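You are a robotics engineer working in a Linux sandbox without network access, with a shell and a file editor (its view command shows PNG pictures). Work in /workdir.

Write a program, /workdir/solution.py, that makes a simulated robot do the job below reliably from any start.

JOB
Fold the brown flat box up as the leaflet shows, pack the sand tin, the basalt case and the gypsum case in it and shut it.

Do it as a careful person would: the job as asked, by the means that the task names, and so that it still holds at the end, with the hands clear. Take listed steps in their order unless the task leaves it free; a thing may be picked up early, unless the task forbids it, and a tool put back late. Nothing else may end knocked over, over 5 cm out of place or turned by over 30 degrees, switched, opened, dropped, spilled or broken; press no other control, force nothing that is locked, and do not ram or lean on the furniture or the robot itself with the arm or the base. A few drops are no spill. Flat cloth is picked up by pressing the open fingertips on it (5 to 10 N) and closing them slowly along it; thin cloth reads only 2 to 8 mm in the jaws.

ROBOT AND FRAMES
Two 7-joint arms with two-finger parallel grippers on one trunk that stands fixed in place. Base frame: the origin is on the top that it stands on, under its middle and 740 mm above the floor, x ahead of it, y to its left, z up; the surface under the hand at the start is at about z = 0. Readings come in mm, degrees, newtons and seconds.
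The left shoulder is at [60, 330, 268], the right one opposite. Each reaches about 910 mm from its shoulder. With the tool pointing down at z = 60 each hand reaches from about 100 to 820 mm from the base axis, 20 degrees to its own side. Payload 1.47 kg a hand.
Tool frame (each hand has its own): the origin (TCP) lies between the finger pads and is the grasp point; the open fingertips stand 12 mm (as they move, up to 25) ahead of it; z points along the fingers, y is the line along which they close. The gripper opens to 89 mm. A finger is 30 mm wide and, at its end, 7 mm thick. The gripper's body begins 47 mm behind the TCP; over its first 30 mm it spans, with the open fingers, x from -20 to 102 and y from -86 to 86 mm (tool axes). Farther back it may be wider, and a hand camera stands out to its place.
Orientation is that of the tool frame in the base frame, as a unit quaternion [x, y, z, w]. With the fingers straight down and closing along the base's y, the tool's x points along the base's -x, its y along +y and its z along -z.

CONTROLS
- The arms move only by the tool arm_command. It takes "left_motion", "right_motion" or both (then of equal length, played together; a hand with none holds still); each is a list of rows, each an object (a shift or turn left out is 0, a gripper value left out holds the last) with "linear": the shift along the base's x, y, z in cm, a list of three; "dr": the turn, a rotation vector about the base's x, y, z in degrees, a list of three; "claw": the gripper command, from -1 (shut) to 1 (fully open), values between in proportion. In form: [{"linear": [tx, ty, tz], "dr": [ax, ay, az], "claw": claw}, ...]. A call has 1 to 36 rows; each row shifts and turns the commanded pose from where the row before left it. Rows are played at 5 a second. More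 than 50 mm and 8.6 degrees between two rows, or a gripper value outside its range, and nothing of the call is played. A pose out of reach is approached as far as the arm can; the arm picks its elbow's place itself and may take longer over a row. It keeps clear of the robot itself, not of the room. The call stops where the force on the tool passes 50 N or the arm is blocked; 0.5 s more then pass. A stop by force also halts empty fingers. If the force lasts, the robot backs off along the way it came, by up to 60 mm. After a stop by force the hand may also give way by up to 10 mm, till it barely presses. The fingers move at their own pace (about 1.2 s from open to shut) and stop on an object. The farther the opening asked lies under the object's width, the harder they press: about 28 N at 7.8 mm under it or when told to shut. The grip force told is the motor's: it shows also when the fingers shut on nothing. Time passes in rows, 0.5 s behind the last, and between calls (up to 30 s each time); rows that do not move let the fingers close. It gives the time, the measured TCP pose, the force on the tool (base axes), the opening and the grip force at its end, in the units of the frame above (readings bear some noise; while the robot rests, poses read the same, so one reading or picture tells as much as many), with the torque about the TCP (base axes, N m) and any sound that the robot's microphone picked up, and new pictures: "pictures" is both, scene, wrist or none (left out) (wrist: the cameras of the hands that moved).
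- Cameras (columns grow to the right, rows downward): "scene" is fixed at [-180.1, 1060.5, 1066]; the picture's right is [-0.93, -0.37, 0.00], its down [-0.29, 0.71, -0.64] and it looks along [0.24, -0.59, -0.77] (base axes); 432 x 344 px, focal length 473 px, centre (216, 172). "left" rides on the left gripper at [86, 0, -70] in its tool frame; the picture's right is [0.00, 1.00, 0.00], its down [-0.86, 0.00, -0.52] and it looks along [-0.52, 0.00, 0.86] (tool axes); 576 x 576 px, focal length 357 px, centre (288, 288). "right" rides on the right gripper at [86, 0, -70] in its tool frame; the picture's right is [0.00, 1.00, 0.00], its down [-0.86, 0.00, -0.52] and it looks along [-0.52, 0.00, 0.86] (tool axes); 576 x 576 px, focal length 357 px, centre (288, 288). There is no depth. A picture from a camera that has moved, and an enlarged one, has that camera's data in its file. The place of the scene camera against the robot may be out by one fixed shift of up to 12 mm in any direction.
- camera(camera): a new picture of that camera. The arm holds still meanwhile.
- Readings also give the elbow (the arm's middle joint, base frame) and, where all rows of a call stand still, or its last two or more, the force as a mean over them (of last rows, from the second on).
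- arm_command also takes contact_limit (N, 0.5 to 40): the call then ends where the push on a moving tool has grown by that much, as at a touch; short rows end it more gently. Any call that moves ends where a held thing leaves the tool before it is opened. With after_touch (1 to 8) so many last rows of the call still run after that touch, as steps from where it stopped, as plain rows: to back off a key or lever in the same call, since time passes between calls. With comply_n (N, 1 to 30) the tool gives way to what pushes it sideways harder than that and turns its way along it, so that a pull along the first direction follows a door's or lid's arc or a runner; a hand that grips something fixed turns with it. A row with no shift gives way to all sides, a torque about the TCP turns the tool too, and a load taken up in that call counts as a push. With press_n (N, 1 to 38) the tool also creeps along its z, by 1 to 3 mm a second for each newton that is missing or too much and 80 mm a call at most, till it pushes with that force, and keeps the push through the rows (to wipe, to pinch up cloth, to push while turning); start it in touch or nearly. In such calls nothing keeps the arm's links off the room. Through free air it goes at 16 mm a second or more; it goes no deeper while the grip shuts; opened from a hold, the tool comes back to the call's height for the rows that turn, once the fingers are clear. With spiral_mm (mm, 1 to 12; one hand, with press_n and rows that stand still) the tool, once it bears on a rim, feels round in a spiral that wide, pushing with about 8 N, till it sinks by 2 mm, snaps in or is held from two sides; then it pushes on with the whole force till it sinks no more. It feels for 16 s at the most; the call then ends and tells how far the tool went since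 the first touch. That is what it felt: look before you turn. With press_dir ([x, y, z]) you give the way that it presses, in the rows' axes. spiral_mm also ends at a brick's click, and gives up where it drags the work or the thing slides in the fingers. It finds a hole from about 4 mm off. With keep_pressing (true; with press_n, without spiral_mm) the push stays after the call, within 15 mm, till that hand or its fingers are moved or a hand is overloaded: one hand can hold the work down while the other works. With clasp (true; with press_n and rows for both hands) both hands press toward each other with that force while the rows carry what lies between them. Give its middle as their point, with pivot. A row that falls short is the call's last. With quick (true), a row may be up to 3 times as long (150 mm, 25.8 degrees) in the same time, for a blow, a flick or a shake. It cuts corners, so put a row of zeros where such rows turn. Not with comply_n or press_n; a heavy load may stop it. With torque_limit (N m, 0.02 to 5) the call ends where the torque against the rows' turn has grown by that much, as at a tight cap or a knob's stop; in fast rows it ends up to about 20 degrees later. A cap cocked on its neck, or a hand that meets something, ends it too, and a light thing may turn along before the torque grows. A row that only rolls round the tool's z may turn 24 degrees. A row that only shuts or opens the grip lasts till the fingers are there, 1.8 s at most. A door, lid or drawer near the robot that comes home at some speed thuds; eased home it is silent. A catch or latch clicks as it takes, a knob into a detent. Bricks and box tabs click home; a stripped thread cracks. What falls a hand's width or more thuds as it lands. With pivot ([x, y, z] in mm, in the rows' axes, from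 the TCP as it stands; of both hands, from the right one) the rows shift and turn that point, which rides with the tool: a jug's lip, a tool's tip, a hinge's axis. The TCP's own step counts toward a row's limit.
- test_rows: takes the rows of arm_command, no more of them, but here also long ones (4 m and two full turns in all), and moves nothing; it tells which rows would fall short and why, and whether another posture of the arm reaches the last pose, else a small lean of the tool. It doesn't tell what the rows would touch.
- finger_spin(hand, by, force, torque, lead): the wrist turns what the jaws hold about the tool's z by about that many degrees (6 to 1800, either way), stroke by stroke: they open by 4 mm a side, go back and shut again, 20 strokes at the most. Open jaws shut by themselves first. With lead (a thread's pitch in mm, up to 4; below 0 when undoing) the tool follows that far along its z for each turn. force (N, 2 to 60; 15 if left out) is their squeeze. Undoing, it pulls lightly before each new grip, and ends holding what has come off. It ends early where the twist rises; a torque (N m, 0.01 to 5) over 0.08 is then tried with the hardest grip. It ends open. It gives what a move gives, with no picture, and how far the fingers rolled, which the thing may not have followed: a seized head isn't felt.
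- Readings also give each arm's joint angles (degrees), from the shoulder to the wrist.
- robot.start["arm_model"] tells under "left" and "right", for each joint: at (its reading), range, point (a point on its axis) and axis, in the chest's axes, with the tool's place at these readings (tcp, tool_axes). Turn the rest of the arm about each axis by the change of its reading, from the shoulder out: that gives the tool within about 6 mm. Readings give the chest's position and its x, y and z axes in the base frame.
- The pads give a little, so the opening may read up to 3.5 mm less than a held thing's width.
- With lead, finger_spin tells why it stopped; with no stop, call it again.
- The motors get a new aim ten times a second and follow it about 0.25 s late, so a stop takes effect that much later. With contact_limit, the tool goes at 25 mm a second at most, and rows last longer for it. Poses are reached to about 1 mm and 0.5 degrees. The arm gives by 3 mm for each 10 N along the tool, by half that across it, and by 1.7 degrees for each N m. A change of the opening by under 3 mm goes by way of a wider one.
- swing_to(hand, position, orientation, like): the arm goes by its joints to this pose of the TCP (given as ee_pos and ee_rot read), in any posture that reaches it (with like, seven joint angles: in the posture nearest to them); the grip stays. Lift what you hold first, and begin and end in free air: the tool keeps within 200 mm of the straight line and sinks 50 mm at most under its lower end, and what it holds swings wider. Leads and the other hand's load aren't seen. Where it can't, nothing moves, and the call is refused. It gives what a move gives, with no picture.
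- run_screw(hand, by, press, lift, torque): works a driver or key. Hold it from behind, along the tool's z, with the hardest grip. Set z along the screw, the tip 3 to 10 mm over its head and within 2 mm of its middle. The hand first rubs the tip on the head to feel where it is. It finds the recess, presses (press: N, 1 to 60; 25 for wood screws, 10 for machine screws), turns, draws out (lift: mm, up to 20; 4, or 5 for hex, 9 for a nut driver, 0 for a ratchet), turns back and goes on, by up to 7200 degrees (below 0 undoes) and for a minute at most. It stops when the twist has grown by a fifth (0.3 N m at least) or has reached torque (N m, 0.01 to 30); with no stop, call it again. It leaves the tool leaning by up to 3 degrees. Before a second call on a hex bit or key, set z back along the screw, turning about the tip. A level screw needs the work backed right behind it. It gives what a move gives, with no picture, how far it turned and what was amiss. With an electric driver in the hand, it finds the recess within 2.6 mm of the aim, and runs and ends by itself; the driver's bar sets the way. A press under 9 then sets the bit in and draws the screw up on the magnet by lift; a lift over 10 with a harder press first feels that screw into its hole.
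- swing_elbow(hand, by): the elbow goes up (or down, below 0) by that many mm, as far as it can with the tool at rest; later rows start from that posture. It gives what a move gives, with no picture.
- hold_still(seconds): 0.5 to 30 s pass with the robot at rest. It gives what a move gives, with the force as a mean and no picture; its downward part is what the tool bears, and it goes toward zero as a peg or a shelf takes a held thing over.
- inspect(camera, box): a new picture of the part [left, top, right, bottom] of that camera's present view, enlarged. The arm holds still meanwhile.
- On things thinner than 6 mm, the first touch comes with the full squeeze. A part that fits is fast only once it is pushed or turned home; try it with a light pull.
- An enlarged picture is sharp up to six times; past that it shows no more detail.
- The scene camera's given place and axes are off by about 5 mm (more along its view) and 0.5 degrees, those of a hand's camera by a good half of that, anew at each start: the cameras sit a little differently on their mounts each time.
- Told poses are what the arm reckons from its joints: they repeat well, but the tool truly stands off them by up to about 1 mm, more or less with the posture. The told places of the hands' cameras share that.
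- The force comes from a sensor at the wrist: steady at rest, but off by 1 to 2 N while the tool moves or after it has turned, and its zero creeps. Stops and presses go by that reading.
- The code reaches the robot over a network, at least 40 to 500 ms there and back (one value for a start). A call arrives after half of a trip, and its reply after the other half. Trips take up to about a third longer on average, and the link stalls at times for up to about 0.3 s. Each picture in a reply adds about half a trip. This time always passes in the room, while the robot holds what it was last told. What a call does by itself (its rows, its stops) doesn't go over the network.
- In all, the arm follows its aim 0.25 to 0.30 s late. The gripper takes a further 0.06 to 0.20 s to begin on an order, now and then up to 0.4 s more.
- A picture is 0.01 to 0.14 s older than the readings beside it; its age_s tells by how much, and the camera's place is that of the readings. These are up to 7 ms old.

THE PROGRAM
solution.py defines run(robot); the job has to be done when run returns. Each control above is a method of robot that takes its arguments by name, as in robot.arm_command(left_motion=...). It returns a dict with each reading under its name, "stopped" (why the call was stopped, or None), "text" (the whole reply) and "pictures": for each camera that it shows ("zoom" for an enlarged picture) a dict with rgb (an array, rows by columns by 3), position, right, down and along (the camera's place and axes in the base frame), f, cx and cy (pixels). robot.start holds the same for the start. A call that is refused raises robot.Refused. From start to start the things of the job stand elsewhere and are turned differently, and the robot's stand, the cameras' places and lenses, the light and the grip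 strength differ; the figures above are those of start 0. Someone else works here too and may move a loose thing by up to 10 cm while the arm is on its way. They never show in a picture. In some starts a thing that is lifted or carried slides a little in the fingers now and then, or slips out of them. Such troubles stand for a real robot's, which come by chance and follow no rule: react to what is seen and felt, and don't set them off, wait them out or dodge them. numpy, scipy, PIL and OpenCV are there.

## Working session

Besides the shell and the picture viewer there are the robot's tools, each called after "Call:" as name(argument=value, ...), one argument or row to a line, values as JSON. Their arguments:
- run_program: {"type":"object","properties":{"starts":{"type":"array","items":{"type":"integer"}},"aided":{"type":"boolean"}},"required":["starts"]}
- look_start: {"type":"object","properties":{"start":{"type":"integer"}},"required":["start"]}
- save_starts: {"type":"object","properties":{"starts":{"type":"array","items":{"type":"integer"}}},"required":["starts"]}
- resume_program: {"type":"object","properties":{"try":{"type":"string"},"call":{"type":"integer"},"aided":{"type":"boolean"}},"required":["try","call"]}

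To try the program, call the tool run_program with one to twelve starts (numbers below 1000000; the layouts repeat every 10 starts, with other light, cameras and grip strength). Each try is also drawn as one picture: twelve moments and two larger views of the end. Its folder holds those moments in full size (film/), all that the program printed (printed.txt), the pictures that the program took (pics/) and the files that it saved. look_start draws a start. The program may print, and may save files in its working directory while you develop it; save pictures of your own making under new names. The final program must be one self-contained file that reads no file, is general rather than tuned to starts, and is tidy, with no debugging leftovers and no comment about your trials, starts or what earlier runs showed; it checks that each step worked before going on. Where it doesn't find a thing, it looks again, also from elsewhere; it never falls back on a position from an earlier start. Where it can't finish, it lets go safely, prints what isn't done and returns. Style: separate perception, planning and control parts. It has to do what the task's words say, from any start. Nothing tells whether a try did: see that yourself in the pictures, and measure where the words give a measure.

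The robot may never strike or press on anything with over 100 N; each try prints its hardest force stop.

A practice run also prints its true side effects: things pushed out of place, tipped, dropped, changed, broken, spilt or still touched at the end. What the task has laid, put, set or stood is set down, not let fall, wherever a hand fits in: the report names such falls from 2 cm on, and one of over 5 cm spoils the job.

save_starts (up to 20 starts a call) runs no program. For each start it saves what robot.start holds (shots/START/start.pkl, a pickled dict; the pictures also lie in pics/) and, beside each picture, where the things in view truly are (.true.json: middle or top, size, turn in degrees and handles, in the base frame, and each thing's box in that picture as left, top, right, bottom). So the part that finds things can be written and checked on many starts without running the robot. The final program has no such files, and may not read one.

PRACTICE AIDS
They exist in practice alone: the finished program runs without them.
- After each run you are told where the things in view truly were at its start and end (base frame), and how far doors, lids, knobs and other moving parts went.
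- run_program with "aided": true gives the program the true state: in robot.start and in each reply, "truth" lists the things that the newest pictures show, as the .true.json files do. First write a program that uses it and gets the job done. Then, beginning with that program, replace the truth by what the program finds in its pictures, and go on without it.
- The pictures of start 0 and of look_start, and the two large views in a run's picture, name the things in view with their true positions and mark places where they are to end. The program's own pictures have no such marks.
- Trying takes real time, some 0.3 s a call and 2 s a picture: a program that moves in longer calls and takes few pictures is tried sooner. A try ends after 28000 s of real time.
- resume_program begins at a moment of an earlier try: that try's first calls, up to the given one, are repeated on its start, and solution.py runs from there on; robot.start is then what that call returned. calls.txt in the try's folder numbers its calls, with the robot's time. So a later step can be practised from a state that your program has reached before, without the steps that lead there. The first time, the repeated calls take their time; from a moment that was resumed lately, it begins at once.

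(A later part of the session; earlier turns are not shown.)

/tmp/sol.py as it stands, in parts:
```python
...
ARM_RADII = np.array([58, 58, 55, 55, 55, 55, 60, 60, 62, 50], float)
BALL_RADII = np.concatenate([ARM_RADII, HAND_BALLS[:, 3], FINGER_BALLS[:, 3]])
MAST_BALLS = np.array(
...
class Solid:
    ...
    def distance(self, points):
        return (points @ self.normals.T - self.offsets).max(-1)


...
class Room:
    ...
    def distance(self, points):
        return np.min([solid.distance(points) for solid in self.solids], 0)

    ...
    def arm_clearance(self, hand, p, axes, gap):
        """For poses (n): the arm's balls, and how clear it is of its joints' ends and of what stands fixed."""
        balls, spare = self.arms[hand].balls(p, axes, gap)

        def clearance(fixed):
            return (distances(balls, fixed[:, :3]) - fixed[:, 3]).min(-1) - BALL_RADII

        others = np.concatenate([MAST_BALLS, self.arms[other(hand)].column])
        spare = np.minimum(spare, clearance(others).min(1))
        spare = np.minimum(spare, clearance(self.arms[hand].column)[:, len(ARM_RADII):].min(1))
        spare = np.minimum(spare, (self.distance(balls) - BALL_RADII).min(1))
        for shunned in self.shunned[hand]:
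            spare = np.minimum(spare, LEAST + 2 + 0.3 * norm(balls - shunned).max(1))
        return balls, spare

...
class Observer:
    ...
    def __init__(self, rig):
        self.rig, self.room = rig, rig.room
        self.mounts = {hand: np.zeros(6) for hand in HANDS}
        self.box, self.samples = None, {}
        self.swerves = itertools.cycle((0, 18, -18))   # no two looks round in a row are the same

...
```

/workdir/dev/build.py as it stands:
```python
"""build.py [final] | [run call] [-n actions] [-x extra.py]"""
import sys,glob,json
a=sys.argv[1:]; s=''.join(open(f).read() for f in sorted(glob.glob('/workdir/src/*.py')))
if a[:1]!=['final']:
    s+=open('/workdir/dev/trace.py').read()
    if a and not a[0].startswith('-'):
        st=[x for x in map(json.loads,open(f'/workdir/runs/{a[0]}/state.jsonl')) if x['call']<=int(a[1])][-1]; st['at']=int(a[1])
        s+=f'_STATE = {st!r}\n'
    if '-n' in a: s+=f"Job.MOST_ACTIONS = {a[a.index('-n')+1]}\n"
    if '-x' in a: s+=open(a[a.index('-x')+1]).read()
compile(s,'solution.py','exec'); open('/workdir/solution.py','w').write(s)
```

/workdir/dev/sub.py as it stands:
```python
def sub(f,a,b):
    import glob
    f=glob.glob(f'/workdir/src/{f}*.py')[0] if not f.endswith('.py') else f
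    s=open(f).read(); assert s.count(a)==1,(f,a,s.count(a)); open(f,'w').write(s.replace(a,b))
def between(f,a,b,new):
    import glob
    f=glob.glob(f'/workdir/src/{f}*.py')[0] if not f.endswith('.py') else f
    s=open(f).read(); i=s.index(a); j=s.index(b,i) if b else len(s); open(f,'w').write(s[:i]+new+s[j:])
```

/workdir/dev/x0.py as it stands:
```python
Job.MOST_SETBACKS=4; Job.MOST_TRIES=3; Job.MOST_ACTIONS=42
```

```bash
cd /workdir/dev && python3 - <<'EOF'
from sub import *
sub('45',"(self.distance(balls) - BALL_RADII).min(1))","(self.distance(balls) - BALL_RADII)[:, SHOULDER_BALLS:].min(1))")
sub('15',"BALL_RADII = ","SHOULDER_BALLS = 2\nBALL_RADII = ")
sub('60',"(0, 18, -18)","(0, 18, 32)")
EOF
(python3 fake.py 0 2 > /tmp/a.txt 2>&1 & python3 fake.py 1 7 > /tmp/b.txt 2>&1; wait); cat /tmp/a.txt /tmp/b.txt
```

```text
L0: pick(l,48,0) put(300,600) DRAG(248,82,173) DRAG(240,0,173) rais:ls rais:rs fold:lbe fold:lfe fold:rfe fold:rbe roll:fw CARRY(264,125,188) rais:lw rais:rw rais:f rais:bw pick(l,53,0) put(261,160) pick(l,48,0) put(233,82) pick(l,70,20) put(0,600) pick(l,48,0) put(313,98) tuck:l <4s n3 c14> pres:l The box is folded, packed and shut.
   t 1002 calls 338 cpu 188 route cpu,n [ 12.6 107. ] 58
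L2: pick(l,53,0) put(500,225) pick(r,48,0) put(350,-500) pick(r,70,10) put(475,-525) DRAG(121,68,176) rais:ls <5s n3 c23> CARRY(216,125,164) rais:rs CARRY(204,175,164) fold:lfe fold:rbe CARRY(186,89,168) CARRY(168,0,172) fold:lbe CARRY(168,-25,164) fold:rfe CARRY(156,-50,164) roll:fw CARRY(156,125,164) rais:lw CARRY(168,150,188) rais:rw rais:f CARRY(180,100,188) rais:bw pick(l,53,0) put(179,100) pick(r,53,0) put(175,138) pick(r,48,0) put(143,61) pick(r,48,0) put(223,74) CARRY(180,50,172) tuck:l pres:l The box is folded, packed and shut.
   t 1282 calls 492 cpu 110 route cpu,n [ 34.1 184. ] 80
L1: <0s n2 c-6> pick(r,53,0) put(-125,-125) <10s n5 c37> <5s n4 c38> rais:rs <9s n4 c28> pick(l,48,0) put(225,625) pick(l,70,0) put(-25,625) CARRY(228,-25,0) rais:ls fold:lbe fold:rfe CARRY(192,25,16) fold:lfe fold:rbe roll:fw CARRY(204,-100,-8) rais:lw <5s n3 c39> rais:rw rais:f rais:bw <14s n4 c31> pick(r,53,0) <13s n3 c34> put(206,-133) pick(l,48,0) put(251,-63) pick(l,48,0) put(170,-54) CARRY(216,-75,0) tuck:l pres:l The box is folded, packed and shut.
   t 1026 calls 390 cpu 147 route cpu,n [ 72.1 143. ] 63
L7: pick(r,53,10) put(325,-575) pick(r,48,0) put(200,-650) pick(r,70,0) put(450,-575) DRAG(120,42,-177) rais:ls <5s n3 c41> CARRY(216,125,-196) rais:rs CARRY(204,175,-196) fold:lfe fold:rbe <4s n3 c21> CARRY(176,20,-196) fold:lbe CARRY(168,-25,-196) fold:rfe roll:fw CARRY(156,125,-196) rais:lw <6s n3 c23> CARRY(156,125,-172) rais:rw CARRY(156,25,-164) rais:f CARRY(156,25,-164) rais:bw pick(r,53,0) put(148,64) pick(r,48,0) put(127,-17) pick(r,48,0) put(204,7) CARRY(312,250,-164) tuck:l pres:l The box is folded, packed and shut.
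   t 1226 calls 459 cpu 131 route cpu,n [ 39.5 169. ] 75
```

```bash
cd /workdir && echo "Job.MOST_SETBACKS=5; Job.MOST_TRIES=4; Job.MOST_ACTIONS=48" > dev/x0.py && python3 dev/build.py -x dev/x0.py
```

```text
(no output)
```

Call:
run_program(
  starts=[121,122,124,125,126,127,128,129],
  aided=true,
)

```text
start 121: the program ran to its end; ended at 589 s after 246 calls; force stops 0; side effects: none; picture: runs/054_start121/film.png
truly, at the start (base frame, mm): brown flat box middle [97.0, 167.0, 2.0], turned 4.0 degrees; sand tin middle [22.0, -116.0, 10.0], turned -17.0 degrees; brown flat box inside top [97.0, 169.0, 3.0], turned 4.0 degrees; basalt case middle [232.0, -152.0, 10.0], turned 60.0 degrees; gypsum case middle [121.0, -150.0, 10.0], turned 87.0 degrees; brown flat box right front ear middle [221.0, 53.0, 2.0], turned to -0.0 degrees (shut 90.0, open 0.0); brown flat box right back ear middle [204.0, 295.0, 2.0], turned to 0.0 degrees (shut 90.0, open 0.0); brown flat box right side middle [213.0, 176.0, 2.0], turned to 0.0 degrees (shut 90.0, open 0.0); brown flat box inner wall middle [110.0, -7.0, 2.0], turned to 0.0 degrees (shut 90.0, open 0.0); brown flat box right lid wing middle [185.0, 414.0, 2.0], turned to 0.0 degrees (shut 90.0, open 0.0); brown flat box wall top middle [108.0, 19.0, 2.0], turned to -0.0 degrees (shut 90.0, open 0.0); brown flat box front wall middle [106.0, 47.0, 2.0], turned to -0.0 degrees (shut 90.0, open 0.0)
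truly, at the end (base frame, mm): brown flat box middle [94.0, 167.0, 2.0], turned 5.0 degrees; sand tin middle [25.0, 650.0, 10.0], turned 24.0 degrees; brown flat box inside top [94.0, 168.0, 3.0], turned 5.0 degrees; basalt case middle [225.0, 625.0, 10.0], turned 135.0 degrees; gypsum case middle [-123.0, 551.0, 10.0], turned 90.0 degrees; brown flat box right side middle [187.0, 175.0, 26.0], turned to 87.6 degrees (shut 90.0, open 0.0); brown flat box right back ear middle [183.0, 294.0, 25.0], turned to -13.2 degrees (shut 90.0, open 0.0); brown flat box right front ear middle [204.0, 54.0, 25.0], turned to -13.2 degrees (shut 90.0, open 0.0); brown flat box front wall middle [105.0, 46.0, 2.0], turned to 0.0 degrees (shut 90.0, open 0.0); brown flat box right lid wing middle [179.0, 414.0, 2.0], turned to -0.0 degrees (shut 90.0, open 0.0); brown flat box wall top middle [107.0, 19.0, 2.0], turned to -0.0 degrees (shut 90.0, open 0.0); brown flat box left side middle [-21.0, 157.0, 2.0], turned to 0.1 degrees (shut 90.0, open 0.0); brown flat box inner wall middle [109.0, -8.0, 2.0], turned to -0.0 degrees (shut 90.0, open 0.0); brown flat box left front ear middle [-10.0, 35.0, 2.0], turned to 0.0 degrees (shut 90.0, open 0.0); brown flat box back wall middle [84.0, 287.0, 2.0], turned to 0.0 degrees (shut 90.0, open 0.0); brown flat box lid middle [74.0, 402.0, 2.0], turned to -0.0 degrees (shut 90.0, open 0.0)
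truly, parts that move: brown flat box right front ear turns from 90 (shut) to 0 (open) degrees: -0 at the start, -27.9 to -0 on the way, -13.2 at the end; brown flat box right back ear turns from 90 (shut) to 0 (open) degrees: 0 at the start, -27.9 to 0 on the way, -13.2 at the end; brown flat box right side turns from 90 (shut) to 0 (open) degrees: 0 at the start, 0 to 146.7 on the way, 87.6 at the end; brown flat box inner wall turns from 90 (shut) to 0 (open) degrees: 0 at the start, 0 to 0 on the way, -0 at the end; brown flat box right lid wing turns from 90 (shut) to 0 (open) degrees: 0 at the start, 0 to 0 on the way, -0 at the end; brown flat box wall top turns from 90 (shut) to 0 (open) degrees: -0 at the start, -0 to -0 on the way, -0 at the end; brown flat box front wall turns from 90 (shut) to 0 (open) degrees: -0 at the start, -0 to -0 on the way, 0 at the end; brown flat box back wall turns from 90 (shut) to 0 (open) degrees: -0 at the start, -0 to 0.1 on the way, 0 at the end

start 122: the program ran to its end; ended at 1683 s after 782 calls; force stops 0; side effects: none; picture: runs/054_start122/film.png
truly, at the start (base frame, mm): brown flat box middle [127.0, -156.0, 2.0], turned 176.0 degrees; sand tin middle [253.0, 82.0, 10.0], turned -75.0 degrees; brown flat box inside top [127.0, -158.0, 3.0], turned 176.0 degrees; basalt case middle [144.0, 137.0, 10.0], turned 160.0 degrees; box leaflet middle [420.0, -145.0, 133.0], turned -85.0 degrees; brown flat box left side middle [242.0, -165.0, 2.0], turned to 0.0 degrees (shut 90.0, open 0.0); brown flat box left front ear middle [251.0, -43.0, 2.0], turned to -0.0 degrees (shut 90.0, open 0.0); brown flat box left back ear middle [233.0, -285.0, 2.0], turned to 0.0 degrees (shut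 90.0, open 0.0); brown flat box front wall middle [136.0, -36.0, 2.0], turned to -0.0 degrees (shut 90.0, open 0.0); brown flat box left lid wing middle [215.0, -403.0, 2.0], turned to 0.0 degrees (shut 90.0, open 0.0); brown flat box inner wall middle [140.0, 18.0, 2.0], turned to 0.0 degrees (shut 90.0, open 0.0); brown flat box wall top middle [138.0, -9.0, 2.0], turned to -0.0 degrees (shut 90.0, open 0.0); brown flat box back wall middle [118.0, -277.0, 2.0], turned to -0.0 degrees (shut 90.0, open 0.0)
truly, at the end (base frame, mm): brown flat box middle [181.0, -75.0, 2.0], turned -164.0 degrees; sand tin middle [175.0, -41.0, 13.0], turned 122.0 degrees; brown flat box inside top [181.0, -77.0, 3.0], turned -164.0 degrees; basalt case middle [240.0, -94.0, 13.0], turned -161.0 degrees; gypsum case middle [74.0, -650.0, 10.0], turned 45.0 degrees; brown flat box lid flap middle [265.0, -365.0, 108.0], turned to 87.0 degrees (shut 90.0, open 0.0); brown flat box left lid wing middle [336.0, -262.0, 67.0], turned to 60.2 degrees (shut 90.0, open 0.0); brown flat box lid middle [244.0, -293.0, 51.0], turned to 13.6 degrees (shut 90.0, open 0.0); brown flat box right lid wing middle [151.0, -315.0, 67.0], turned to 61.3 degrees (shut 90.0, open 0.0); brown flat box wall top middle [155.0, 15.0, 50.0], turned to 82.5 degrees (shut 90.0, open 0.0); brown flat box inner wall middle [156.0, 11.0, 27.0], turned to 96.6 degrees (shut 90.0, open 0.0); brown flat box front wall middle [154.0, 18.0, 26.0], turned to 89.5 degrees (shut 90.0, open 0.0); box leaflet middle [420.0, -145.0, 133.0], turned -85.0 degrees; brown flat box right side middle [93.0, -101.0, 26.0], turned to 90.2 degrees (shut 90.0, open 0.0); brown flat box left side middle [269.0, -50.0, 26.0], turned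 to 90.0 degrees (shut 90.0, open 0.0); brown flat box right back ear middle [145.0, -184.0, 25.0], turned to 88.0 degrees (shut 90.0, open 0.0)
truly, parts that move: brown flat box left side turns from 90 (shut) to 0 (open) degrees: 0 at the start, 0 to 146.5 on the way, 90 at the end; brown flat box left front ear turns from 90 (shut) to 0 (open) degrees: -0 at the start, -27.9 to 168.5 on the way, 89.6 at the end; brown flat box left back ear turns from 90 (shut) to 0 (open) degrees: 0 at the start, -27.9 to 168.5 on the way, 87.5 at the end; brown flat box front wall turns from 90 (shut) to 0 (open) degrees: -0 at the start, -0 to 90.5 on the way, 89.5 at the end; brown flat box left lid wing turns from 90 (shut) to 0 (open) degrees: 0 at the start, 0 to 114.4 on the way, 60.2 at the end; brown flat box inner wall turns from 90 (shut) to 0 (open) degrees: 0 at the start, 0 to 109 on the way, 96.6 at the end; brown flat box wall top turns from 90 (shut) to 0 (open) degrees: -0 at the start, -0 to 97.4 on the way, 82.5 at the end; brown flat box back wall turns from 90 (shut) to 0 (open) degrees: -0 at the start, -0.3 to 88.7 on the way, 12 at the end

start 124: the program ran to its end; ended at 1353 s after 575 calls; force stops 0; side effects: none; picture: runs/054_start124/film.png
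truly, at the start (base frame, mm): brown flat box middle [160.0, -158.0, 2.0], turned -177.0 degrees; sand tin middle [330.0, 105.0, 10.0], turned -166.0 degrees; brown flat box inside top [160.0, -159.0, 3.0], turned -177.0 degrees; basalt case middle [28.0, 143.0, 10.0], turned -15.0 degrees; gypsum case middle [178.0, 167.0, 10.0], turned 160.0 degrees; box leaflet middle [456.0, -292.0, 133.0], turned -92.0 degrees; brown flat box left side middle [275.0, -151.0, 2.0], turned to 0.0 degrees (shut 90.0, open 0.0); brown flat box left front ear middle [268.0, -29.0, 2.0], turned to -0.0 degrees (shut 90.0, open 0.0); brown flat box left back ear middle [282.0, -271.0, 2.0], turned to 0.0 degrees (shut 90.0, open 0.0); brown flat box front wall middle [153.0, -37.0, 2.0], turned to -0.0 degrees (shut 90.0, open 0.0); brown flat box wall top middle [151.0, -10.0, 2.0], turned to -0.0 degrees (shut 90.0, open 0.0); brown flat box inner wall middle [150.0, 17.0, 2.0], turned to 0.0 degrees (shut 90.0, open 0.0); brown flat box back wall middle [167.0, -278.0, 2.0], turned to -0.0 degrees (shut 90.0, open 0.0); brown flat box left lid wing middle [279.0, -391.0, 2.0], turned to 0.0 degrees (shut 90.0, open 0.0)
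truly, at the end (base frame, mm): brown flat box inside top [243.0, 110.0, 3.0], turned -179.0 degrees; brown flat box wall top middle [242.0, 205.0, 50.0], turned to 81.5 degrees (shut 90.0, open 0.0); brown flat box lid middle [243.0, 107.0, 46.0], turned to 91.6 degrees (shut 90.0, open 0.0); brown flat box inner wall middle [242.0, 201.0, 27.0], turned to 97.5 degrees (shut 90.0, open 0.0); brown flat box front wall middle [242.0, 208.0, 26.0], turned to 89.5 degrees (shut 90.0, open 0.0); brown flat box back wall middle [245.0, 15.0, 26.0], turned to 90.5 degrees (shut 90.0, open 0.0); brown flat box lid flap middle [242.0, 197.0, 23.0], turned to 91.0 degrees (shut 90.0, open 0.0); brown flat box left lid wing middle [331.0, 111.0, 27.0], turned to 87.8 degrees (shut 90.0, open 0.0); brown flat box right lid wing middle [156.0, 108.0, 27.0], turned to 87.8 degrees (shut 90.0, open 0.0); brown flat box left side middle [335.0, 113.0, 26.0], turned to 89.8 degrees (shut 90.0, open 0.0); brown flat box right side middle [152.0, 110.0, 26.0], turned to 89.8 degrees (shut 90.0, open 0.0)
truly, parts that move: brown flat box left side turns from 90 (shut) to 0 (open) degrees: 0 at the start, 0 to 146.7 on the way, 89.8 at the end; brown flat box left front ear turns from 90 (shut) to 0 (open) degrees: -0 at the start, -27.9 to 167 on the way, 89.6 at the end; brown flat box left back ear turns from 90 (shut) to 0 (open) degrees: 0 at the start, -27.9 to 167.4 on the way, 90 at the end; brown flat box front wall turns from 90 (shut) to 0 (open) degrees: -0 at the start, -0.1 to 90.5 on the way, 89.5 at the end; brown flat box wall top turns from 90 (shut) to 0 (open) degrees: -0 at the start, -0 to 97.2 on the way, 81.5 at the end; brown flat box inner wall turns from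 90 (shut) to 0 (open) degrees: 0 at the start, 0 to 109.1 on the way, 97.5 at the end; brown flat box back wall turns from 90 (shut) to 0 (open) degrees: -0 at the start, -0.2 to 90.5 on the way, 90.5 at the end; brown flat box left lid wing turns from 90 (shut) to 0 (open) degrees: 0 at the start, 0 to 116.5 on the way, 87.8 at the end

start 125: the program ran to its end; ended at 1280 s after 573 calls; force stops 0; side effects: none; picture: runs/054_start125/film.png
truly, at the start (base frame, mm): brown flat box middle [163.0, -128.0, 2.0], turned 172.0 degrees; sand tin middle [197.0, 151.0, 10.0], turned 133.0 degrees; brown flat box inside top [163.0, -130.0, 3.0], turned 172.0 degrees; basalt case middle [345.0, 206.0, 10.0], turned 99.0 degrees; gypsum case middle [327.0, 106.0, 10.0], turned 52.0 degrees; box leaflet middle [403.0, -230.0, 133.0], turned -94.0 degrees; brown flat box left side middle [277.0, -145.0, 2.0], turned to 0.0 degrees (shut 90.0, open 0.0); brown flat box left front ear middle [295.0, -23.0, 2.0], turned to -0.0 degrees (shut 90.0, open 0.0); brown flat box left back ear middle [260.0, -264.0, 2.0], turned to 0.0 degrees (shut 90.0, open 0.0); brown flat box inner wall middle [188.0, 45.0, 2.0], turned to 0.0 degrees (shut 90.0, open 0.0); brown flat box front wall middle [180.0, -9.0, 2.0], turned to -0.0 degrees (shut 90.0, open 0.0); brown flat box wall top middle [184.0, 18.0, 2.0], turned to -0.0 degrees (shut 90.0, open 0.0); brown flat box back wall middle [146.0, -248.0, 2.0], turned to -0.0 degrees (shut 90.0, open 0.0); brown flat box left lid wing middle [234.0, -380.0, 2.0], turned to 0.0 degrees (shut 90.0, open 0.0)
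truly, at the end (base frame, mm): brown flat box middle [216.0, 174.0, 2.0], turned 180.0 degrees; sand tin middle [276.0, -575.0, 10.0], turned 139.0 degrees; brown flat box inside top [216.0, 172.0, 3.0], turned 180.0 degrees; basalt case middle [525.0, 273.0, 10.0], turned 90.0 degrees; gypsum case middle [401.0, -625.0, 10.0], turned 45.0 degrees; brown flat box lid flap middle [215.0, -45.0, 197.0], turned to 86.2 degrees (shut 90.0, open 0.0); brown flat box lid middle [215.0, -10.0, 109.0], turned to 15.2 degrees (shut 90.0, open 0.0); brown flat box right lid wing middle [118.0, 2.0, 121.0], turned to 59.9 degrees (shut 90.0, open 0.0); brown flat box left lid wing middle [310.0, 2.0, 121.0], turned to 63.1 degrees (shut 90.0, open 0.0); brown flat box wall top middle [216.0, 267.0, 50.0], turned to 81.2 degrees (shut 90.0, open 0.0); brown flat box inner wall middle [216.0, 263.0, 27.0], turned to 97.9 degrees (shut 90.0, open 0.0); brown flat box front wall middle [216.0, 271.0, 26.0], turned to 89.5 degrees (shut 90.0, open 0.0); brown flat box left front ear middle [278.0, 267.0, 26.0], turned to 89.6 degrees (shut 90.0, open 0.0); brown flat box left side middle [307.0, 173.0, 26.0], turned to 89.6 degrees (shut 90.0, open 0.0); brown flat box back wall middle [215.0, 59.0, 17.0], turned to 41.1 degrees (shut 90.0, open 0.0); brown flat box right side middle [124.0, 174.0, 26.0], turned to 88.9 degrees (shut 90.0, open 0.0)
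truly, parts that move: brown flat box left side turns from 90 (shut) to 0 (open) degrees: 0 at the start, 0 to 146 on the way, 89.6 at the end; brown flat box left front ear turns from 90 (shut) to 0 (open) degrees: -0 at the start, -27.6 to 166.1 on the way, 89.6 at the end; brown flat box left back ear turns from 90 (shut) to 0 (open) degrees: 0 at the start, -27.6 to 164.2 on the way, 88.8 at the end; brown flat box inner wall turns from 90 (shut) to 0 (open) degrees: 0 at the start, 0 to 110 on the way, 97.9 at the end; brown flat box front wall turns from 90 (shut) to 0 (open) degrees: -0 at the start, -0.1 to 90.5 on the way, 89.5 at the end; brown flat box wall top turns from 90 (shut) to 0 (open) degrees: -0 at the start, -0 to 97.2 on the way, 81.2 at the end; brown flat box back wall turns from 90 (shut) to 0 (open) degrees: -0 at the start, -0.3 to 41.1 on the way, 41.1 at the end; brown flat box left lid wing turns from 90 (shut) to 0 (open) degrees: 0 at the start, 0 to 120.2 on the way, 63.1 at the end

start 126: the program ran to its end; ended at 1468 s after 583 calls; force stops 0; side effects: none; picture: runs/054_start126/film.png
truly, at the start (base frame, mm): brown flat box middle [211.0, -211.0, 2.0], turned -178.0 degrees; sand tin middle [123.0, 71.0, 10.0], turned 148.0 degrees; brown flat box inside top [211.0, -213.0, 3.0], turned -178.0 degrees; basalt case middle [247.0, 237.0, 10.0], turned 125.0 degrees; gypsum case middle [256.0, 53.0, 10.0], turned 83.0 degrees; box leaflet middle [470.0, -92.0, 133.0], turned -89.0 degrees; brown flat box left side middle [327.0, -208.0, 2.0], turned to 0.0 degrees (shut 90.0, open 0.0); brown flat box left front ear middle [323.0, -85.0, 2.0], turned to -0.0 degrees (shut 90.0, open 0.0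); brown flat box left back ear middle [330.0, -328.0, 2.0], turned to 0.0 degrees (shut 90.0, open 0.0); brown flat box front wall middle [207.0, -91.0, 2.0], turned to -0.0 degrees (shut 90.0, open 0.0); brown flat box back wall middle [215.0, -332.0, 2.0], turned to -0.0 degrees (shut 90.0, open 0.0); brown flat box wall top middle [206.0, -63.0, 2.0], turned to -0.0 degrees (shut 90.0, open 0.0); brown flat box left lid wing middle [324.0, -447.0, 2.0], turned to 0.0 degrees (shut 90.0, open 0.0); brown flat box inner wall middle [206.0, -36.0, 2.0], turned to 0.0 degrees (shut 90.0, open 0.0); brown flat box lid middle [219.0, -448.0, 2.0], turned to 0.0 degrees (shut 90.0, open 0.0); brown flat box right side middle [95.0, -215.0, 2.0], turned to 0.0 degrees (shut 90.0, open 0.0)
truly, at the end (base frame, mm): brown flat box inside top [245.0, 111.0, 3.0], turned -178.0 degrees; brown flat box wall top middle [241.0, 207.0, 50.0], turned to 81.6 degrees (shut 90.0, open 0.0); brown flat box lid middle [245.0, 109.0, 47.0], turned to 91.1 degrees (shut 90.0, open 0.0); brown flat box inner wall middle [241.0, 203.0, 27.0], turned to 97.5 degrees (shut 90.0, open 0.0); brown flat box front wall middle [241.0, 210.0, 26.0], turned to 89.5 degrees (shut 90.0, open 0.0); brown flat box lid flap middle [241.0, 199.0, 25.0], turned to 91.5 degrees (shut 90.0, open 0.0); brown flat box back wall middle [249.0, 17.0, 26.0], turned to 90.5 degrees (shut 90.0, open 0.0); box leaflet middle [470.0, -92.0, 133.0], turned -89.0 degrees; brown flat box left lid wing middle [333.0, 115.0, 28.0], turned to 87.7 degrees (shut 90.0, open 0.0); brown flat box right lid wing middle [158.0, 108.0, 28.0], turned to 87.8 degrees (shut 90.0, open 0.0); brown flat box left side middle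 [337.0, 117.0, 26.0], turned to 89.4 degrees (shut 90.0, open 0.0); brown flat box right side middle [154.0, 109.0, 26.0], turned to 89.8 degrees (shut 90.0, open 0.0)
truly, parts that move: brown flat box left side turns from 90 (shut) to 0 (open) degrees: 0 at the start, 0 to 146.7 on the way, 89.4 at the end; brown flat box left front ear turns from 90 (shut) to 0 (open) degrees: -0 at the start, -27.9 to 168.3 on the way, 89.6 at the end; brown flat box left back ear turns from 90 (shut) to 0 (open) degrees: 0 at the start, -27.9 to 168.9 on the way, 90 at the end; brown flat box front wall turns from 90 (shut) to 0 (open) degrees: -0 at the start, -0.1 to 90.5 on the way, 89.5 at the end; brown flat box back wall turns from 90 (shut) to 0 (open) degrees: -0 at the start, -0.4 to 90.5 on the way, 90.5 at the end; brown flat box wall top turns from 90 (shut) to 0 (open) degrees: -0 at the start, -0 to 97.3 on the way, 81.6 at the end; brown flat box left lid wing turns from 90 (shut) to 0 (open) degrees: 0 at the start, 0 to 116.8 on the way, 87.7 at the end; brown flat box inner wall turns from 90 (shut) to 0 (open) degrees: 0 at the start, 0 to 110 on the way, 97.5 at the end

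start 127: the program ran to its end; ended at 1461 s after 607 calls; force stops 0; side effects: none; picture: runs/054_start127/film.png
truly, at the start (base frame, mm): brown flat box middle [111.0, -160.0, 2.0], turned -178.0 degrees; sand tin middle [62.0, 203.0, 10.0], turned 41.0 degrees; brown flat box inside top [111.0, -162.0, 3.0], turned -178.0 degrees; basalt case middle [92.0, 103.0, 10.0], turned 75.0 degrees; gypsum case middle [172.0, 257.0, 10.0], turned -92.0 degrees; box leaflet middle [438.0, -207.0, 133.0], turned -78.0 degrees; brown flat box left side middle [227.0, -156.0, 2.0], turned to 0.0 degrees (shut 90.0, open 0.0); brown flat box left front ear middle [222.0, -34.0, 2.0], turned to -0.0 degrees (shut 90.0, open 0.0); brown flat box left back ear middle [231.0, -276.0, 2.0], turned to 0.0 degrees (shut 90.0, open 0.0); brown flat box front wall middle [106.0, -39.0, 2.0], turned to -0.0 degrees (shut 90.0, open 0.0); brown flat box wall top middle [105.0, -12.0, 2.0], turned to -0.0 degrees (shut 90.0, open 0.0); brown flat box inner wall middle [104.0, 15.0, 2.0], turned to 0.0 degrees (shut 90.0, open 0.0); brown flat box back wall middle [115.0, -281.0, 2.0], turned to -0.0 degrees (shut 90.0, open 0.0); brown flat box left lid wing middle [226.0, -396.0, 2.0], turned to 0.0 degrees (shut 90.0, open 0.0)
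truly, at the end (base frame, mm): brown flat box middle [156.0, 27.0, 2.0], turned -164.0 degrees; brown flat box inside top [156.0, 25.0, 3.0], turned -164.0 degrees; basalt case middle [1.0, -625.0, 10.0], turned 0.0 degrees; gypsum case middle [174.0, -650.0, 10.0], turned -90.0 degrees; brown flat box lid flap middle [217.0, -183.0, 197.0], turned to 86.8 degrees (shut 90.0, open 0.0); brown flat box lid middle [207.0, -149.0, 109.0], turned to 15.2 degrees (shut 90.0, open 0.0); brown flat box left lid wing middle [296.0, -111.0, 121.0], turned to 61.5 degrees (shut 90.0, open 0.0); brown flat box right lid wing middle [112.0, -165.0, 121.0], turned to 61.9 degrees (shut 90.0, open 0.0); brown flat box wall top middle [130.0, 117.0, 50.0], turned to 81.8 degrees (shut 90.0, open 0.0); brown flat box inner wall middle [131.0, 113.0, 27.0], turned to 97.2 degrees (shut 90.0, open 0.0); brown flat box front wall middle [129.0, 120.0, 26.0], turned to 89.5 degrees (shut 90.0, open 0.0); box leaflet middle [438.0, -207.0, 133.0], turned -78.0 degrees; brown flat box left side middle [244.0, 53.0, 26.0], turned to 89.6 degrees (shut 90.0, open 0.0); brown flat box right side middle [67.0, 1.0, 26.0], turned to 88.9 degrees (shut 90.0, open 0.0); brown flat box back wall middle [188.0, -83.0, 17.0], turned to 41.0 degrees (shut 90.0, open 0.0); brown flat box left back ear middle [244.0, -45.0, 26.0], turned to 88.1 degrees (shut 90.0, open 0.0)
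truly, parts that move: brown flat box left side turns from 90 (shut) to 0 (open) degrees: 0 at the start, 0 to 146.5 on the way, 89.6 at the end; brown flat box left front ear turns from 90 (shut) to 0 (open) degrees: -0 at the start, -27.9 to 167.2 on the way, 89.6 at the end; brown flat box left back ear turns from 90 (shut) to 0 (open) degrees: 0 at the start, -27.9 to 168.6 on the way, 88.1 at the end; brown flat box front wall turns from 90 (shut) to 0 (open) degrees: -0 at the start, -0.1 to 90.5 on the way, 89.5 at the end; brown flat box wall top turns from 90 (shut) to 0 (open) degrees: -0 at the start, -0 to 97.6 on the way, 81.8 at the end; brown flat box inner wall turns from 90 (shut) to 0 (open) degrees: 0 at the start, 0 to 108.7 on the way, 97.2 at the end; brown flat box back wall turns from 90 (shut) to 0 (open) degrees: -0 at the start, -0.2 to 41 on the way, 41 at the end; brown flat box left lid wing turns from 90 (shut) to 0 (open) degrees: 0 at the start, 0 to 115.8 on the way, 61.5 at the end

start 128: the program ran to its end; ended at 1687 s after 584 calls; force stops 0; side effects: none; picture: runs/054_start128/film.png
truly, at the start (base frame, mm): brown flat box middle [246.0, -168.0, 2.0], turned -179.0 degrees; sand tin middle [15.0, 203.0, 10.0], turned 65.0 degrees; brown flat box inside top [246.0, -169.0, 3.0], turned -179.0 degrees; gypsum case middle [172.0, 249.0, 10.0], turned -56.0 degrees; box leaflet middle [483.0, -230.0, 133.0], turned -93.0 degrees; brown flat box left front ear middle [360.0, -43.0, 2.0], turned to -0.0 degrees (shut 90.0, open 0.0); brown flat box left side middle [362.0, -166.0, 2.0], turned to -0.0 degrees (shut 90.0, open 0.0); brown flat box wall top middle [244.0, -19.0, 2.0], turned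 to 0.0 degrees (shut 90.0, open 0.0); brown flat box front wall middle [244.0, -47.0, 2.0], turned to 0.0 degrees (shut 90.0, open 0.0); brown flat box inner wall middle [243.0, 8.0, 2.0], turned to 0.0 degrees (shut 90.0, open 0.0); brown flat box left back ear middle [364.0, -286.0, 2.0], turned to 0.0 degrees (shut 90.0, open 0.0); brown flat box right front ear middle [129.0, -47.0, 2.0], turned to 0.0 degrees (shut 90.0, open 0.0); brown flat box back wall middle [248.0, -288.0, 2.0], turned to -0.0 degrees (shut 90.0, open 0.0)
truly, at the end (base frame, mm): brown flat box wall top middle [255.0, 183.0, 50.0], turned to 81.1 degrees (shut 90.0, open 0.0); brown flat box lid flap middle [255.0, 176.0, 28.0], turned to 91.3 degrees (shut 90.0, open 0.0); brown flat box lid middle [257.0, 85.0, 49.0], turned to 90.1 degrees (shut 90.0, open 0.0); brown flat box inner wall middle [255.0, 180.0, 27.0], turned to 97.9 degrees (shut 90.0, open 0.0); brown flat box front wall middle [255.0, 187.0, 26.0], turned to 89.5 degrees (shut 90.0, open 0.0); brown flat box back wall middle [260.0, -6.0, 26.0], turned to 90.5 degrees (shut 90.0, open 0.0); brown flat box left lid wing middle [345.0, 91.0, 30.0], turned to 87.7 degrees (shut 90.0, open 0.0); brown flat box right lid wing middle [170.0, 86.0, 30.0], turned to 87.7 degrees (shut 90.0, open 0.0); brown flat box right side middle [165.0, 88.0, 26.0], turned to 89.2 degrees (shut 90.0, open 0.0); brown flat box left side middle [349.0, 92.0, 26.0], turned to 89.2 degrees (shut 90.0, open 0.0); box leaflet middle [483.0, -230.0, 133.0], turned -93.0 degrees
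truly, parts that move: brown flat box left front ear turns from 90 (shut) to 0 (open) degrees: -0 at the start, -27.9 to 168.7 on the way, 89.6 at the end; brown flat box left side turns from 90 (shut) to 0 (open) degrees: -0 at the start, -0 to 146.4 on the way, 89.2 at the end; brown flat box wall top turns from 90 (shut) to 0 (open) degrees: 0 at the start, 0 to 97.1 on the way, 81.1 at the end; brown flat box front wall turns from 90 (shut) to 0 (open) degrees: 0 at the start, -0.1 to 90.5 on the way, 89.5 at the end; brown flat box inner wall turns from 90 (shut) to 0 (open) degrees: 0 at the start, 0 to 110.4 on the way, 97.9 at the end; brown flat box left back ear turns from 90 (shut) to 0 (open) degrees: 0 at the start, -27.9 to 168.7 on the way, 90 at the end; brown flat box right front ear turns from 90 (shut) to 0 (open) degrees: 0 at the start, -27.9 to 166.6 on the way, 89.6 at the end; brown flat box back wall turns from 90 (shut) to 0 (open) degrees: -0 at the start, -0.3 to 90.5 on the way, 90.5 at the end

start 129: the program ran to its end; ended at 1381 s after 573 calls; force stops 0; side effects: none; picture: runs/054_start129/film.png
truly, at the start (base frame, mm): brown flat box middle [171.0, -103.0, 2.0], turned 170.0 degrees; sand tin middle [74.0, 223.0, 10.0], turned 18.0 degrees; brown flat box inside top [171.0, -105.0, 3.0], turned 170.0 degrees; basalt case middle [176.0, 193.0, 10.0], turned -54.0 degrees; gypsum case middle [189.0, 303.0, 10.0], turned -170.0 degrees; box leaflet middle [476.0, -150.0, 133.0], turned -89.0 degrees; brown flat box left front ear middle [306.0, -3.0, 2.0], turned to -0.0 degrees (shut 90.0, open 0.0); brown flat box left side middle [285.0, -124.0, 2.0], turned to 0.0 degrees (shut 90.0, open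 0.0); brown flat box wall top middle [197.0, 43.0, 2.0], turned to -0.0 degrees (shut 90.0, open 0.0); brown flat box inner wall middle [202.0, 69.0, 2.0], turned to 0.0 degrees (shut 90.0, open 0.0); brown flat box front wall middle [192.0, 16.0, 2.0], turned to -0.0 degrees (shut 90.0, open 0.0); brown flat box left back ear middle [263.0, -242.0, 2.0], turned to 0.0 degrees (shut 90.0, open 0.0)
truly, at the end (base frame, mm): brown flat box inside top [259.0, 92.0, 3.0], turned -177.0 degrees; brown flat box wall top middle [253.0, 187.0, 50.0], turned to 81.1 degrees (shut 90.0, open 0.0); brown flat box inner wall middle [254.0, 183.0, 27.0], turned to 97.9 degrees (shut 90.0, open 0.0); brown flat box front wall middle [253.0, 190.0, 26.0], turned to 89.5 degrees (shut 90.0, open 0.0); brown flat box back wall middle [264.0, -3.0, 26.0], turned to 90.5 degrees (shut 90.0, open 0.0); brown flat box lid middle [259.0, 89.0, 46.0], turned to 91.6 degrees (shut 90.0, open 0.0); box leaflet middle [476.0, -150.0, 133.0], turned -89.0 degrees; brown flat box left lid wing middle [346.0, 96.0, 27.0], turned to 87.8 degrees (shut 90.0, open 0.0); brown flat box right lid wing middle [171.0, 86.0, 27.0], turned to 87.8 degrees (shut 90.0, open 0.0); brown flat box left side middle [350.0, 98.0, 26.0], turned to 89.4 degrees (shut 90.0, open 0.0); brown flat box right side middle [167.0, 88.0, 26.0], turned to 89.4 degrees (shut 90.0, open 0.0)
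truly, parts that move: brown flat box left front ear turns from 90 (shut) to 0 (open) degrees: -0 at the start, -27.9 to 169.5 on the way, 89.6 at the end; brown flat box left side turns from 90 (shut) to 0 (open) degrees: 0 at the start, 0 to 146.6 on the way, 89.4 at the end; brown flat box wall top turns from 90 (shut) to 0 (open) degrees: -0 at the start, -0 to 97.2 on the way, 81.1 at the end; brown flat box inner wall turns from 90 (shut) to 0 (open) degrees: 0 at the start, 0 to 109.5 on the way, 97.9 at the end; brown flat box front wall turns from 90 (shut) to 0 (open) degrees: -0 at the start, -0.1 to 90.5 on the way, 89.5 at the end; brown flat box left back ear turns from 90 (shut) to 0 (open) degrees: 0 at the start, -27.9 to 168.9 on the way, 90 at the end; brown flat box back wall turns from 90 (shut) to 0 (open) degrees: -0 at the start, -0.4 to 90.5 on the way, 90.5 at the end; brown flat box left lid wing turns from 90 (shut) to 0 (open) degrees: 0 at the start, 0 to 114.9 on the way, 87.8 at the end
```

```bash
cd /workdir && python3 dev/rep.py 054
```

```text
054_start121: P 
    [149 #70]  stopped in row 20 (left hand): the force on the tool changed by as much as was asked | rrs P P 
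    [347 #136] REFUSED swing_to it found no way there; nothing moved | 
    [360 #142] Setback: it found no way there; nothing moved | P 
    [399 #161] REFUSED swing_to it found no way there; nothing moved | 
    [404 #165]  stopped in row 21 (left hand): the force on the tool changed by as much as was asked | 
    [413 #167] Setback: it found no way there; nothing moved | P 
    [452 #186] REFUSED swing_to it found no way there; nothing moved | 
    [457 #190]  stopped in row 21 (left hand): the force on the tool changed by as much as was asked | 
    [466 #192] Setback: it found no way there; nothing moved | P 
    [508 #211] REFUSED swing_to it found no way there; nothing moved | 
    [513 #215]  stopped in row 21 (left hand): the force on the tool changed by as much as was asked | 
    [522 #217] Setback: it found no way there; nothing moved | P 
    [569 #239]  stopped in row 21 (left hand): the force on the tool changed by as much as was asked | 
    [588 #246] END ['raise the left side', 'fold the left front ear in', 'fold the left back ear in', 'fold the right front ear in', 'fold the ri |  
    agree 0.87 err [0.5 3.3 0.3] felt (([0.5,0.1]),([0.5,0.1]))
054_start122: P P P 
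    [231 #111]  stopped in row 21 (right hand): the force on the tool changed by as much as was asked | D D rls C rrs C flfe frbe C C flbe C frfe C rfwol clickclick C rlw C rrw rlf C C rbwl <BW=36(86)#598> P 
    [1394 #606] Setback: the fingers have no proper hold on the sample | P 
    [1489 #673]  stopped in row 19 (left hand): the force on the tool changed by as much as was asked | P C <L=17(9)#718> C 
    [1617 #733] Setback: the hands find no free way | 
    [1630 #744] Setback: the hands find no free way | 
    [1644 #755] Setback: the hands find no free way | 
    [1658 #766] Setback: the hands find no free way | 
    [1676 #777] Setback: the hands find no free way | 
    [1683 #782] END ['raise the back wall and the lid', 'lower the lid with its wings inside', 'shut the lid with its flap inside', 'pack the gyps |  
    agree 0.87 err [1.9 1.6 0.3] felt (([-1.2,-0.9]),([1.,-0.3]))
054_start124: P P 
    [184 #88]  stopped in row 20 (right hand): the force on the tool changed by as much as was asked | P D rls C rrs flfe frbe C flbe frfe rfwol clickclick C rlw C rrw rlf rbwl P P P llwi slfi <L=83(92)#575> 
    [1352 #575] END [] cpu 226 |  
    agree 0.84 err [3.5 3.2 0.4] felt (([-0.8,-0.2]),([1.5,0.2]))
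054_start125: P 
    [133 #72]  stopped in row 20 (right hand): the force on the tool changed by as much as was asked | P 
    [184 #90]  stopped in row 20 (left hand): the force on the tool changed by as much as was asked | P D rls C rrs C flfe frbe C flbe frfe rfwol clickclick C rlw C rrw rlf C rbwl <F=4(86)#512> 
    [1201 #513] Setback: the hands find no free way | 
    [1215 #524] Setback: the hands find no free way | 
    [1230 #535] Setback: the hands find no free way | 
    [1245 #546] Setback: the hands find no free way | 
    [1259 #557] Setback: the hands find no free way | 
    [1274 #568] Setback: the hands find no free way | 
    [1280 #573] END ["raise the lid's flap", 'lower the lid with its wings inside', 'shut the lid with its flap inside', 'pack the sand tin', 'pac |  
    agree 0.76 err [2.9 1.9 0.5] felt (([-1.5,0.]),([2.6,0.5]))
054_start126: P 
    [144 #70]  stopped in row 20 (left hand): the force on the tool changed by as much as was asked | P D rls P C rrs frbe C flfe flbe frfe rfwol clickclick C rlw C rrw rlf rbwl P P P llwi slfi <L=85(91)#583> 
    [1467 #583] END [] cpu 196 |  
    agree 0.89 err [1.5 1.6 0.4] felt (([-1.2,-0.2]),([1.3,0.2]))
054_start127: P P 
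    [202 #92]  stopped in row 20 (right hand): the force on the tool changed by as much as was asked | P D D rls C rrs C flfe frbe C flbe C frfe rfwol clickclick C rlw C rrw rlf C rbwl <F=-10(87)#546> 
    [1375 #547] Setback: the hands find no free way | <F=-3(87)#557> 
    [1391 #558] Setback: the hands find no free way | 
    [1407 #569] Setback: the hands find no free way | <F=-0(87)#579> 
    [1423 #580] Setback: the hands find no free way | 
    [1439 #591] Setback: the hands find no free way | 
    [1455 #602] Setback: the hands find no free way | 
    [1461 #607] END ["raise the lid's flap", 'lower the lid with its wings inside', 'shut the lid with its flap inside', 'pack the sand tin', 'pac |  
    agree 0.87 err [1.5 1.7 0.4] felt (([-0.7,0.]),([1.7,1.1]))
054_start128: P 
    [182 #73]  stopped in row 20 (right hand): the force on the tool changed by as much as was asked | P P D rls C rrs frfe frbe C flfe flbe rfwol clickclick rlw C rrw rlf rbwl P 
    [1404 #478]  stopped in row 19 (right hand): the force on the tool changed by as much as was asked | P 
    [1443 #494] NOTE swing_to stopped (right hand): the held thing left the tool | 
    [1444 #494] Setback: stopped (right hand): the held thing left the tool | P 
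    [1488 #518]  stopped in row 19 (right hand): the force on the tool changed by as much as was asked | P 
    [1530 #538]  stopped in row 19 (right hand): the force on the tool changed by as much as was asked | llwi slfi 
    [1686 #584] END [] cpu 244 |  
    agree 0.91 err [1.  1.  0.3] felt (([-0.9,-0.3]),([1.7,-0.1]))
054_start129: D rls P 
    [271 #112]  stopped in row 19 (left hand): the force on the tool changed by as much as was asked | P C rrs frfe frbe P C flfe flbe 
    [746 #312] confirm 0.85 | rfwol clickclick rlw C rrw rlf rbwl P P P 
    [1244 #527]  stopped in row 19 (right hand): the force on the tool changed by as much as was asked | llwi slfi 
    [1380 #573] END [] cpu 197 |  
    agree 0.87 err [2.1 1.4 0.3] felt (([-1.1,-0.1]),([2.1,0.2]))
```

```bash
cd /workdir && grep -E "#(13[0-9]|15[6-9]|16[0-2]|23[2-9]|24[0-6])[] ]" runs/054_start121/detail.txt | sed 's/ F\[[-0-9,]*\]//g' | cut -c1-170 | grep -v NOTE; grep -E "PICK|SET_" runs/054_start121/log.txt; echo; sed -n '/#57[0-9]\]/,$p' runs/054_start122/log.txt | cut -c1-170 | head -24
```

```text
   338 #130 l [120.6,-151.2,118.2] g88.9 q[76,10,7,122,-1,48,-99] | r [59.0,-789.3,388.0] g88.9 q[-76,-2,-14,91,0,91,126]
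[338 #131] PICK_UP l [121,-151,88] 70 lean 0
   340 #132 l [0.6,-1.0,65.4] g88.9 q[79,16,3,124,-1,41,-99]
   343 #133 l [0.2,-1.5,10.9] g88.9 q[79,23,4,125,-3,33,-98]
   345 #134 l [-0.0,0.7,4.4] g69.9 q[79,22,4,126,-3,32,-97]
   347 #135 l [0.3,0.5,86.7] g69.9 q[78,12,5,124,-2,44,-98]
[347 #136]   REFUSED swing_to it found no way there; nothing moved
   349 #137 l [121.3,-150.3,146.6] g69.9 q[77,6,6,120,-1,53,-99]
   350 #138 swing l [121,-151,105] q[80,12,3,123,-1,44,-99]
   352 #139 l [121.4,-150.8,86.5] g69.9 q[80,12,3,123,-1,44,-99] | r [60.2,-790.0,387.9] g88.9 q[-76,-2,-14,91,0,91,126]
[352 #139] SET_DOWN l [121,-151,88] 70 lean 0
[390 #156] PICK_UP l [123,-152,87] 70 lean 0
   392 #157 l [-0.2,-0.5,66.1] g88.9 q[80,16,3,124,-1,40,81]
   396 #158 l [-0.5,-1.1,11.7] g88.9 q[79,23,3,125,-2,32,81]
   397 #159 l [0.5,0.0,4.7] g69.9 q[80,23,3,125,-2,32,81]
   399 #160 l [0.4,0.6,86.7] g69.9 q[79,13,4,123,-1,45,81]
[399 #161]   REFUSED swing_to it found no way there; nothing moved
   402 #162 l [122.4,-151.4,147.3] g69.9 q[78,7,5,119,-1,54,80]
   554 #232 l [0.2,-0.9,65.0] g88.9 q[80,16,2,124,-1,40,81]
   558 #233 l [-0.0,-1.3,11.1] g88.9 q[80,23,2,124,-2,33,82]
   559 #234 l [-0.7,0.3,5.2] g69.9 q[80,23,2,124,-2,33,81]
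   561 #235 l [0.1,0.4,86.3] g69.9 q[80,13,3,123,-1,44,81]
   564 #236 swing l [315,328,160] q[1,-41,0,163,0,58,-2]
   568 #237 swing l [-125,550,105] q[-126,-25,-4,163,-3,41,-128]
   569 #238 l [-124.8,550.7,87.1] g69.9 q[-126,-24,-5,163,-3,42,-128] | r [59.5,-790.6,387.3] g88.9 q[-86,-2,-4,91,0,91,126]
[569 #238] SET_DOWN l [-125,550,90] 70 lean 0
   574 #239 l [1.0,-0.2,4.9] g69.9 q[-123,-6,-7,166,-2,20,-128]
   576 #240 l [0.6,-1.1,9.5] g84.0 q[-123,-6,-7,166,-2,20,-128]
   578 #241 l [-0.8,-0.8,90.9] g84.0 q[-123,-25,-8,163,-5,42,-127]
   583 #242 swing l [275,378,380] q[-14,-48,1,130,1,98,82]
   587 #243 swing r [97,119,380] q[78,-4,7,97,1,88,125]
   588 #244 l [275.8,378.1,368.0] g88.9 q[-14,-48,1,130,0,98,81] | r [97.8,119.5,368.0] g88.9 q[77,-5,7,97,1,87,125]
[588 #246] look [94,164,5] agree 0.89 err [-0.4,-3.2,-0.3]
[588 #246] END ['raise the left side', 'fold the left front ear in', 'fold the left back ear in', 'fold the right front ear in', 'fold the right back ear in', 'roll the f
[133 #63] PICK_UP l [23,-117,4] 53 lean 10
[149 #69] SET_DOWN l [25,650,45] 53 lean 10
[290 #112] PICK_UP l [233,-152,60] 48 lean 0
[306 #119] SET_DOWN l [225,625,135] 48 lean 0
[338 #131] PICK_UP l [121,-151,88] 70 lean 0
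[352 #139] SET_DOWN l [121,-151,88] 70 lean 0
[390 #156] PICK_UP l [123,-152,87] 70 lean 0
[404 #164] SET_DOWN l [123,-152,87] 70 lean 0
[444 #181] PICK_UP l [123,-152,88] 70 lean 0
[457 #189] SET_DOWN l [123,-152,88] 70 lean 0
[499 #206] PICK_UP l [122,-153,87] 70 lean 0
[513 #214] SET_DOWN l [122,-153,87] 70 lean 0
[552 #231] PICK_UP l [123,-154,88] 70 lean 0
[569 #238] SET_DOWN l [-125,550,90] 70 lean 0

[1295 #575] FOLD raise the back wall and the lid r [-30,328] h 180 helper [60,-93] h 0
[1376 #598] look [228,-210,189] agree 0.97 err [0.3,-1.0,0.1] BW=36(86) L=14(14) F=90(87)
[1388 #603] PICK_UP l [501,225,1] 53 lean 0
[1394 #606] Setback: the fingers have no proper hold on the sample
[1411 #617] look [228,-210,189] agree 0.96 err [0.4,-1.0,0.1] BW=36(36)
[1473 #663] PICK_UP l [464,290,1] 53 lean 0
[1489 #672] SET_DOWN l [223,-174,279] 53 lean 0
[1489 #673]   NOTE arm_command stopped in row 19 (left hand): the force on the tool changed by as much as was asked; the commanded pose now lies on the row's line, as far
[1511 #681] look [228,-210,189] agree 0.95 err [0.3,-1.0,0.1]
[1519 #685] PICK_UP r [500,-527,45] 48 lean 0
[1536 #694] SET_DOWN r [274,-241,369] 48 lean 0
[1552 #702] look [228,-210,189] agree 0.97 err [0.0,-1.1,0.1]
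[1563 #708] CARRY l [0,-93] -> [180,50,172]
[1588 #718] look [194,48,180] agree 0.97 err [-0.6,-1.3,0.1] BW=-1(4) L=17(9) LW=62(60)
[1594 #722] CARRY l [0,-93] -> [180,-75,196]
[1614 #732] look [179,-76,197] agree 0.94 err [-1.7,-1.0,0.3] BW=10(12) L=16(14)
[1617 #733] Setback: the hands find no free way
[1628 #743] look [180,-76,196] agree 0.94 err [-1.4,-1.1,0.2]
[1630 #744] Setback: the hands find no free way
[1641 #754] look [179,-76,197] agree 0.93 err [-1.6,-1.2,0.3] LS=89(90)
[1644 #755] Setback: the hands find no free way
[1654 #765] look [179,-75,197] agree 0.88 err [-1.9,-0.1,0.3] F=87(87)
[1658 #766] Setback: the hands find no free way
[1674 #776] look [181,-75,196] agree 0.94 err [0.1,-0.3,0.1] LS=91(90)
```

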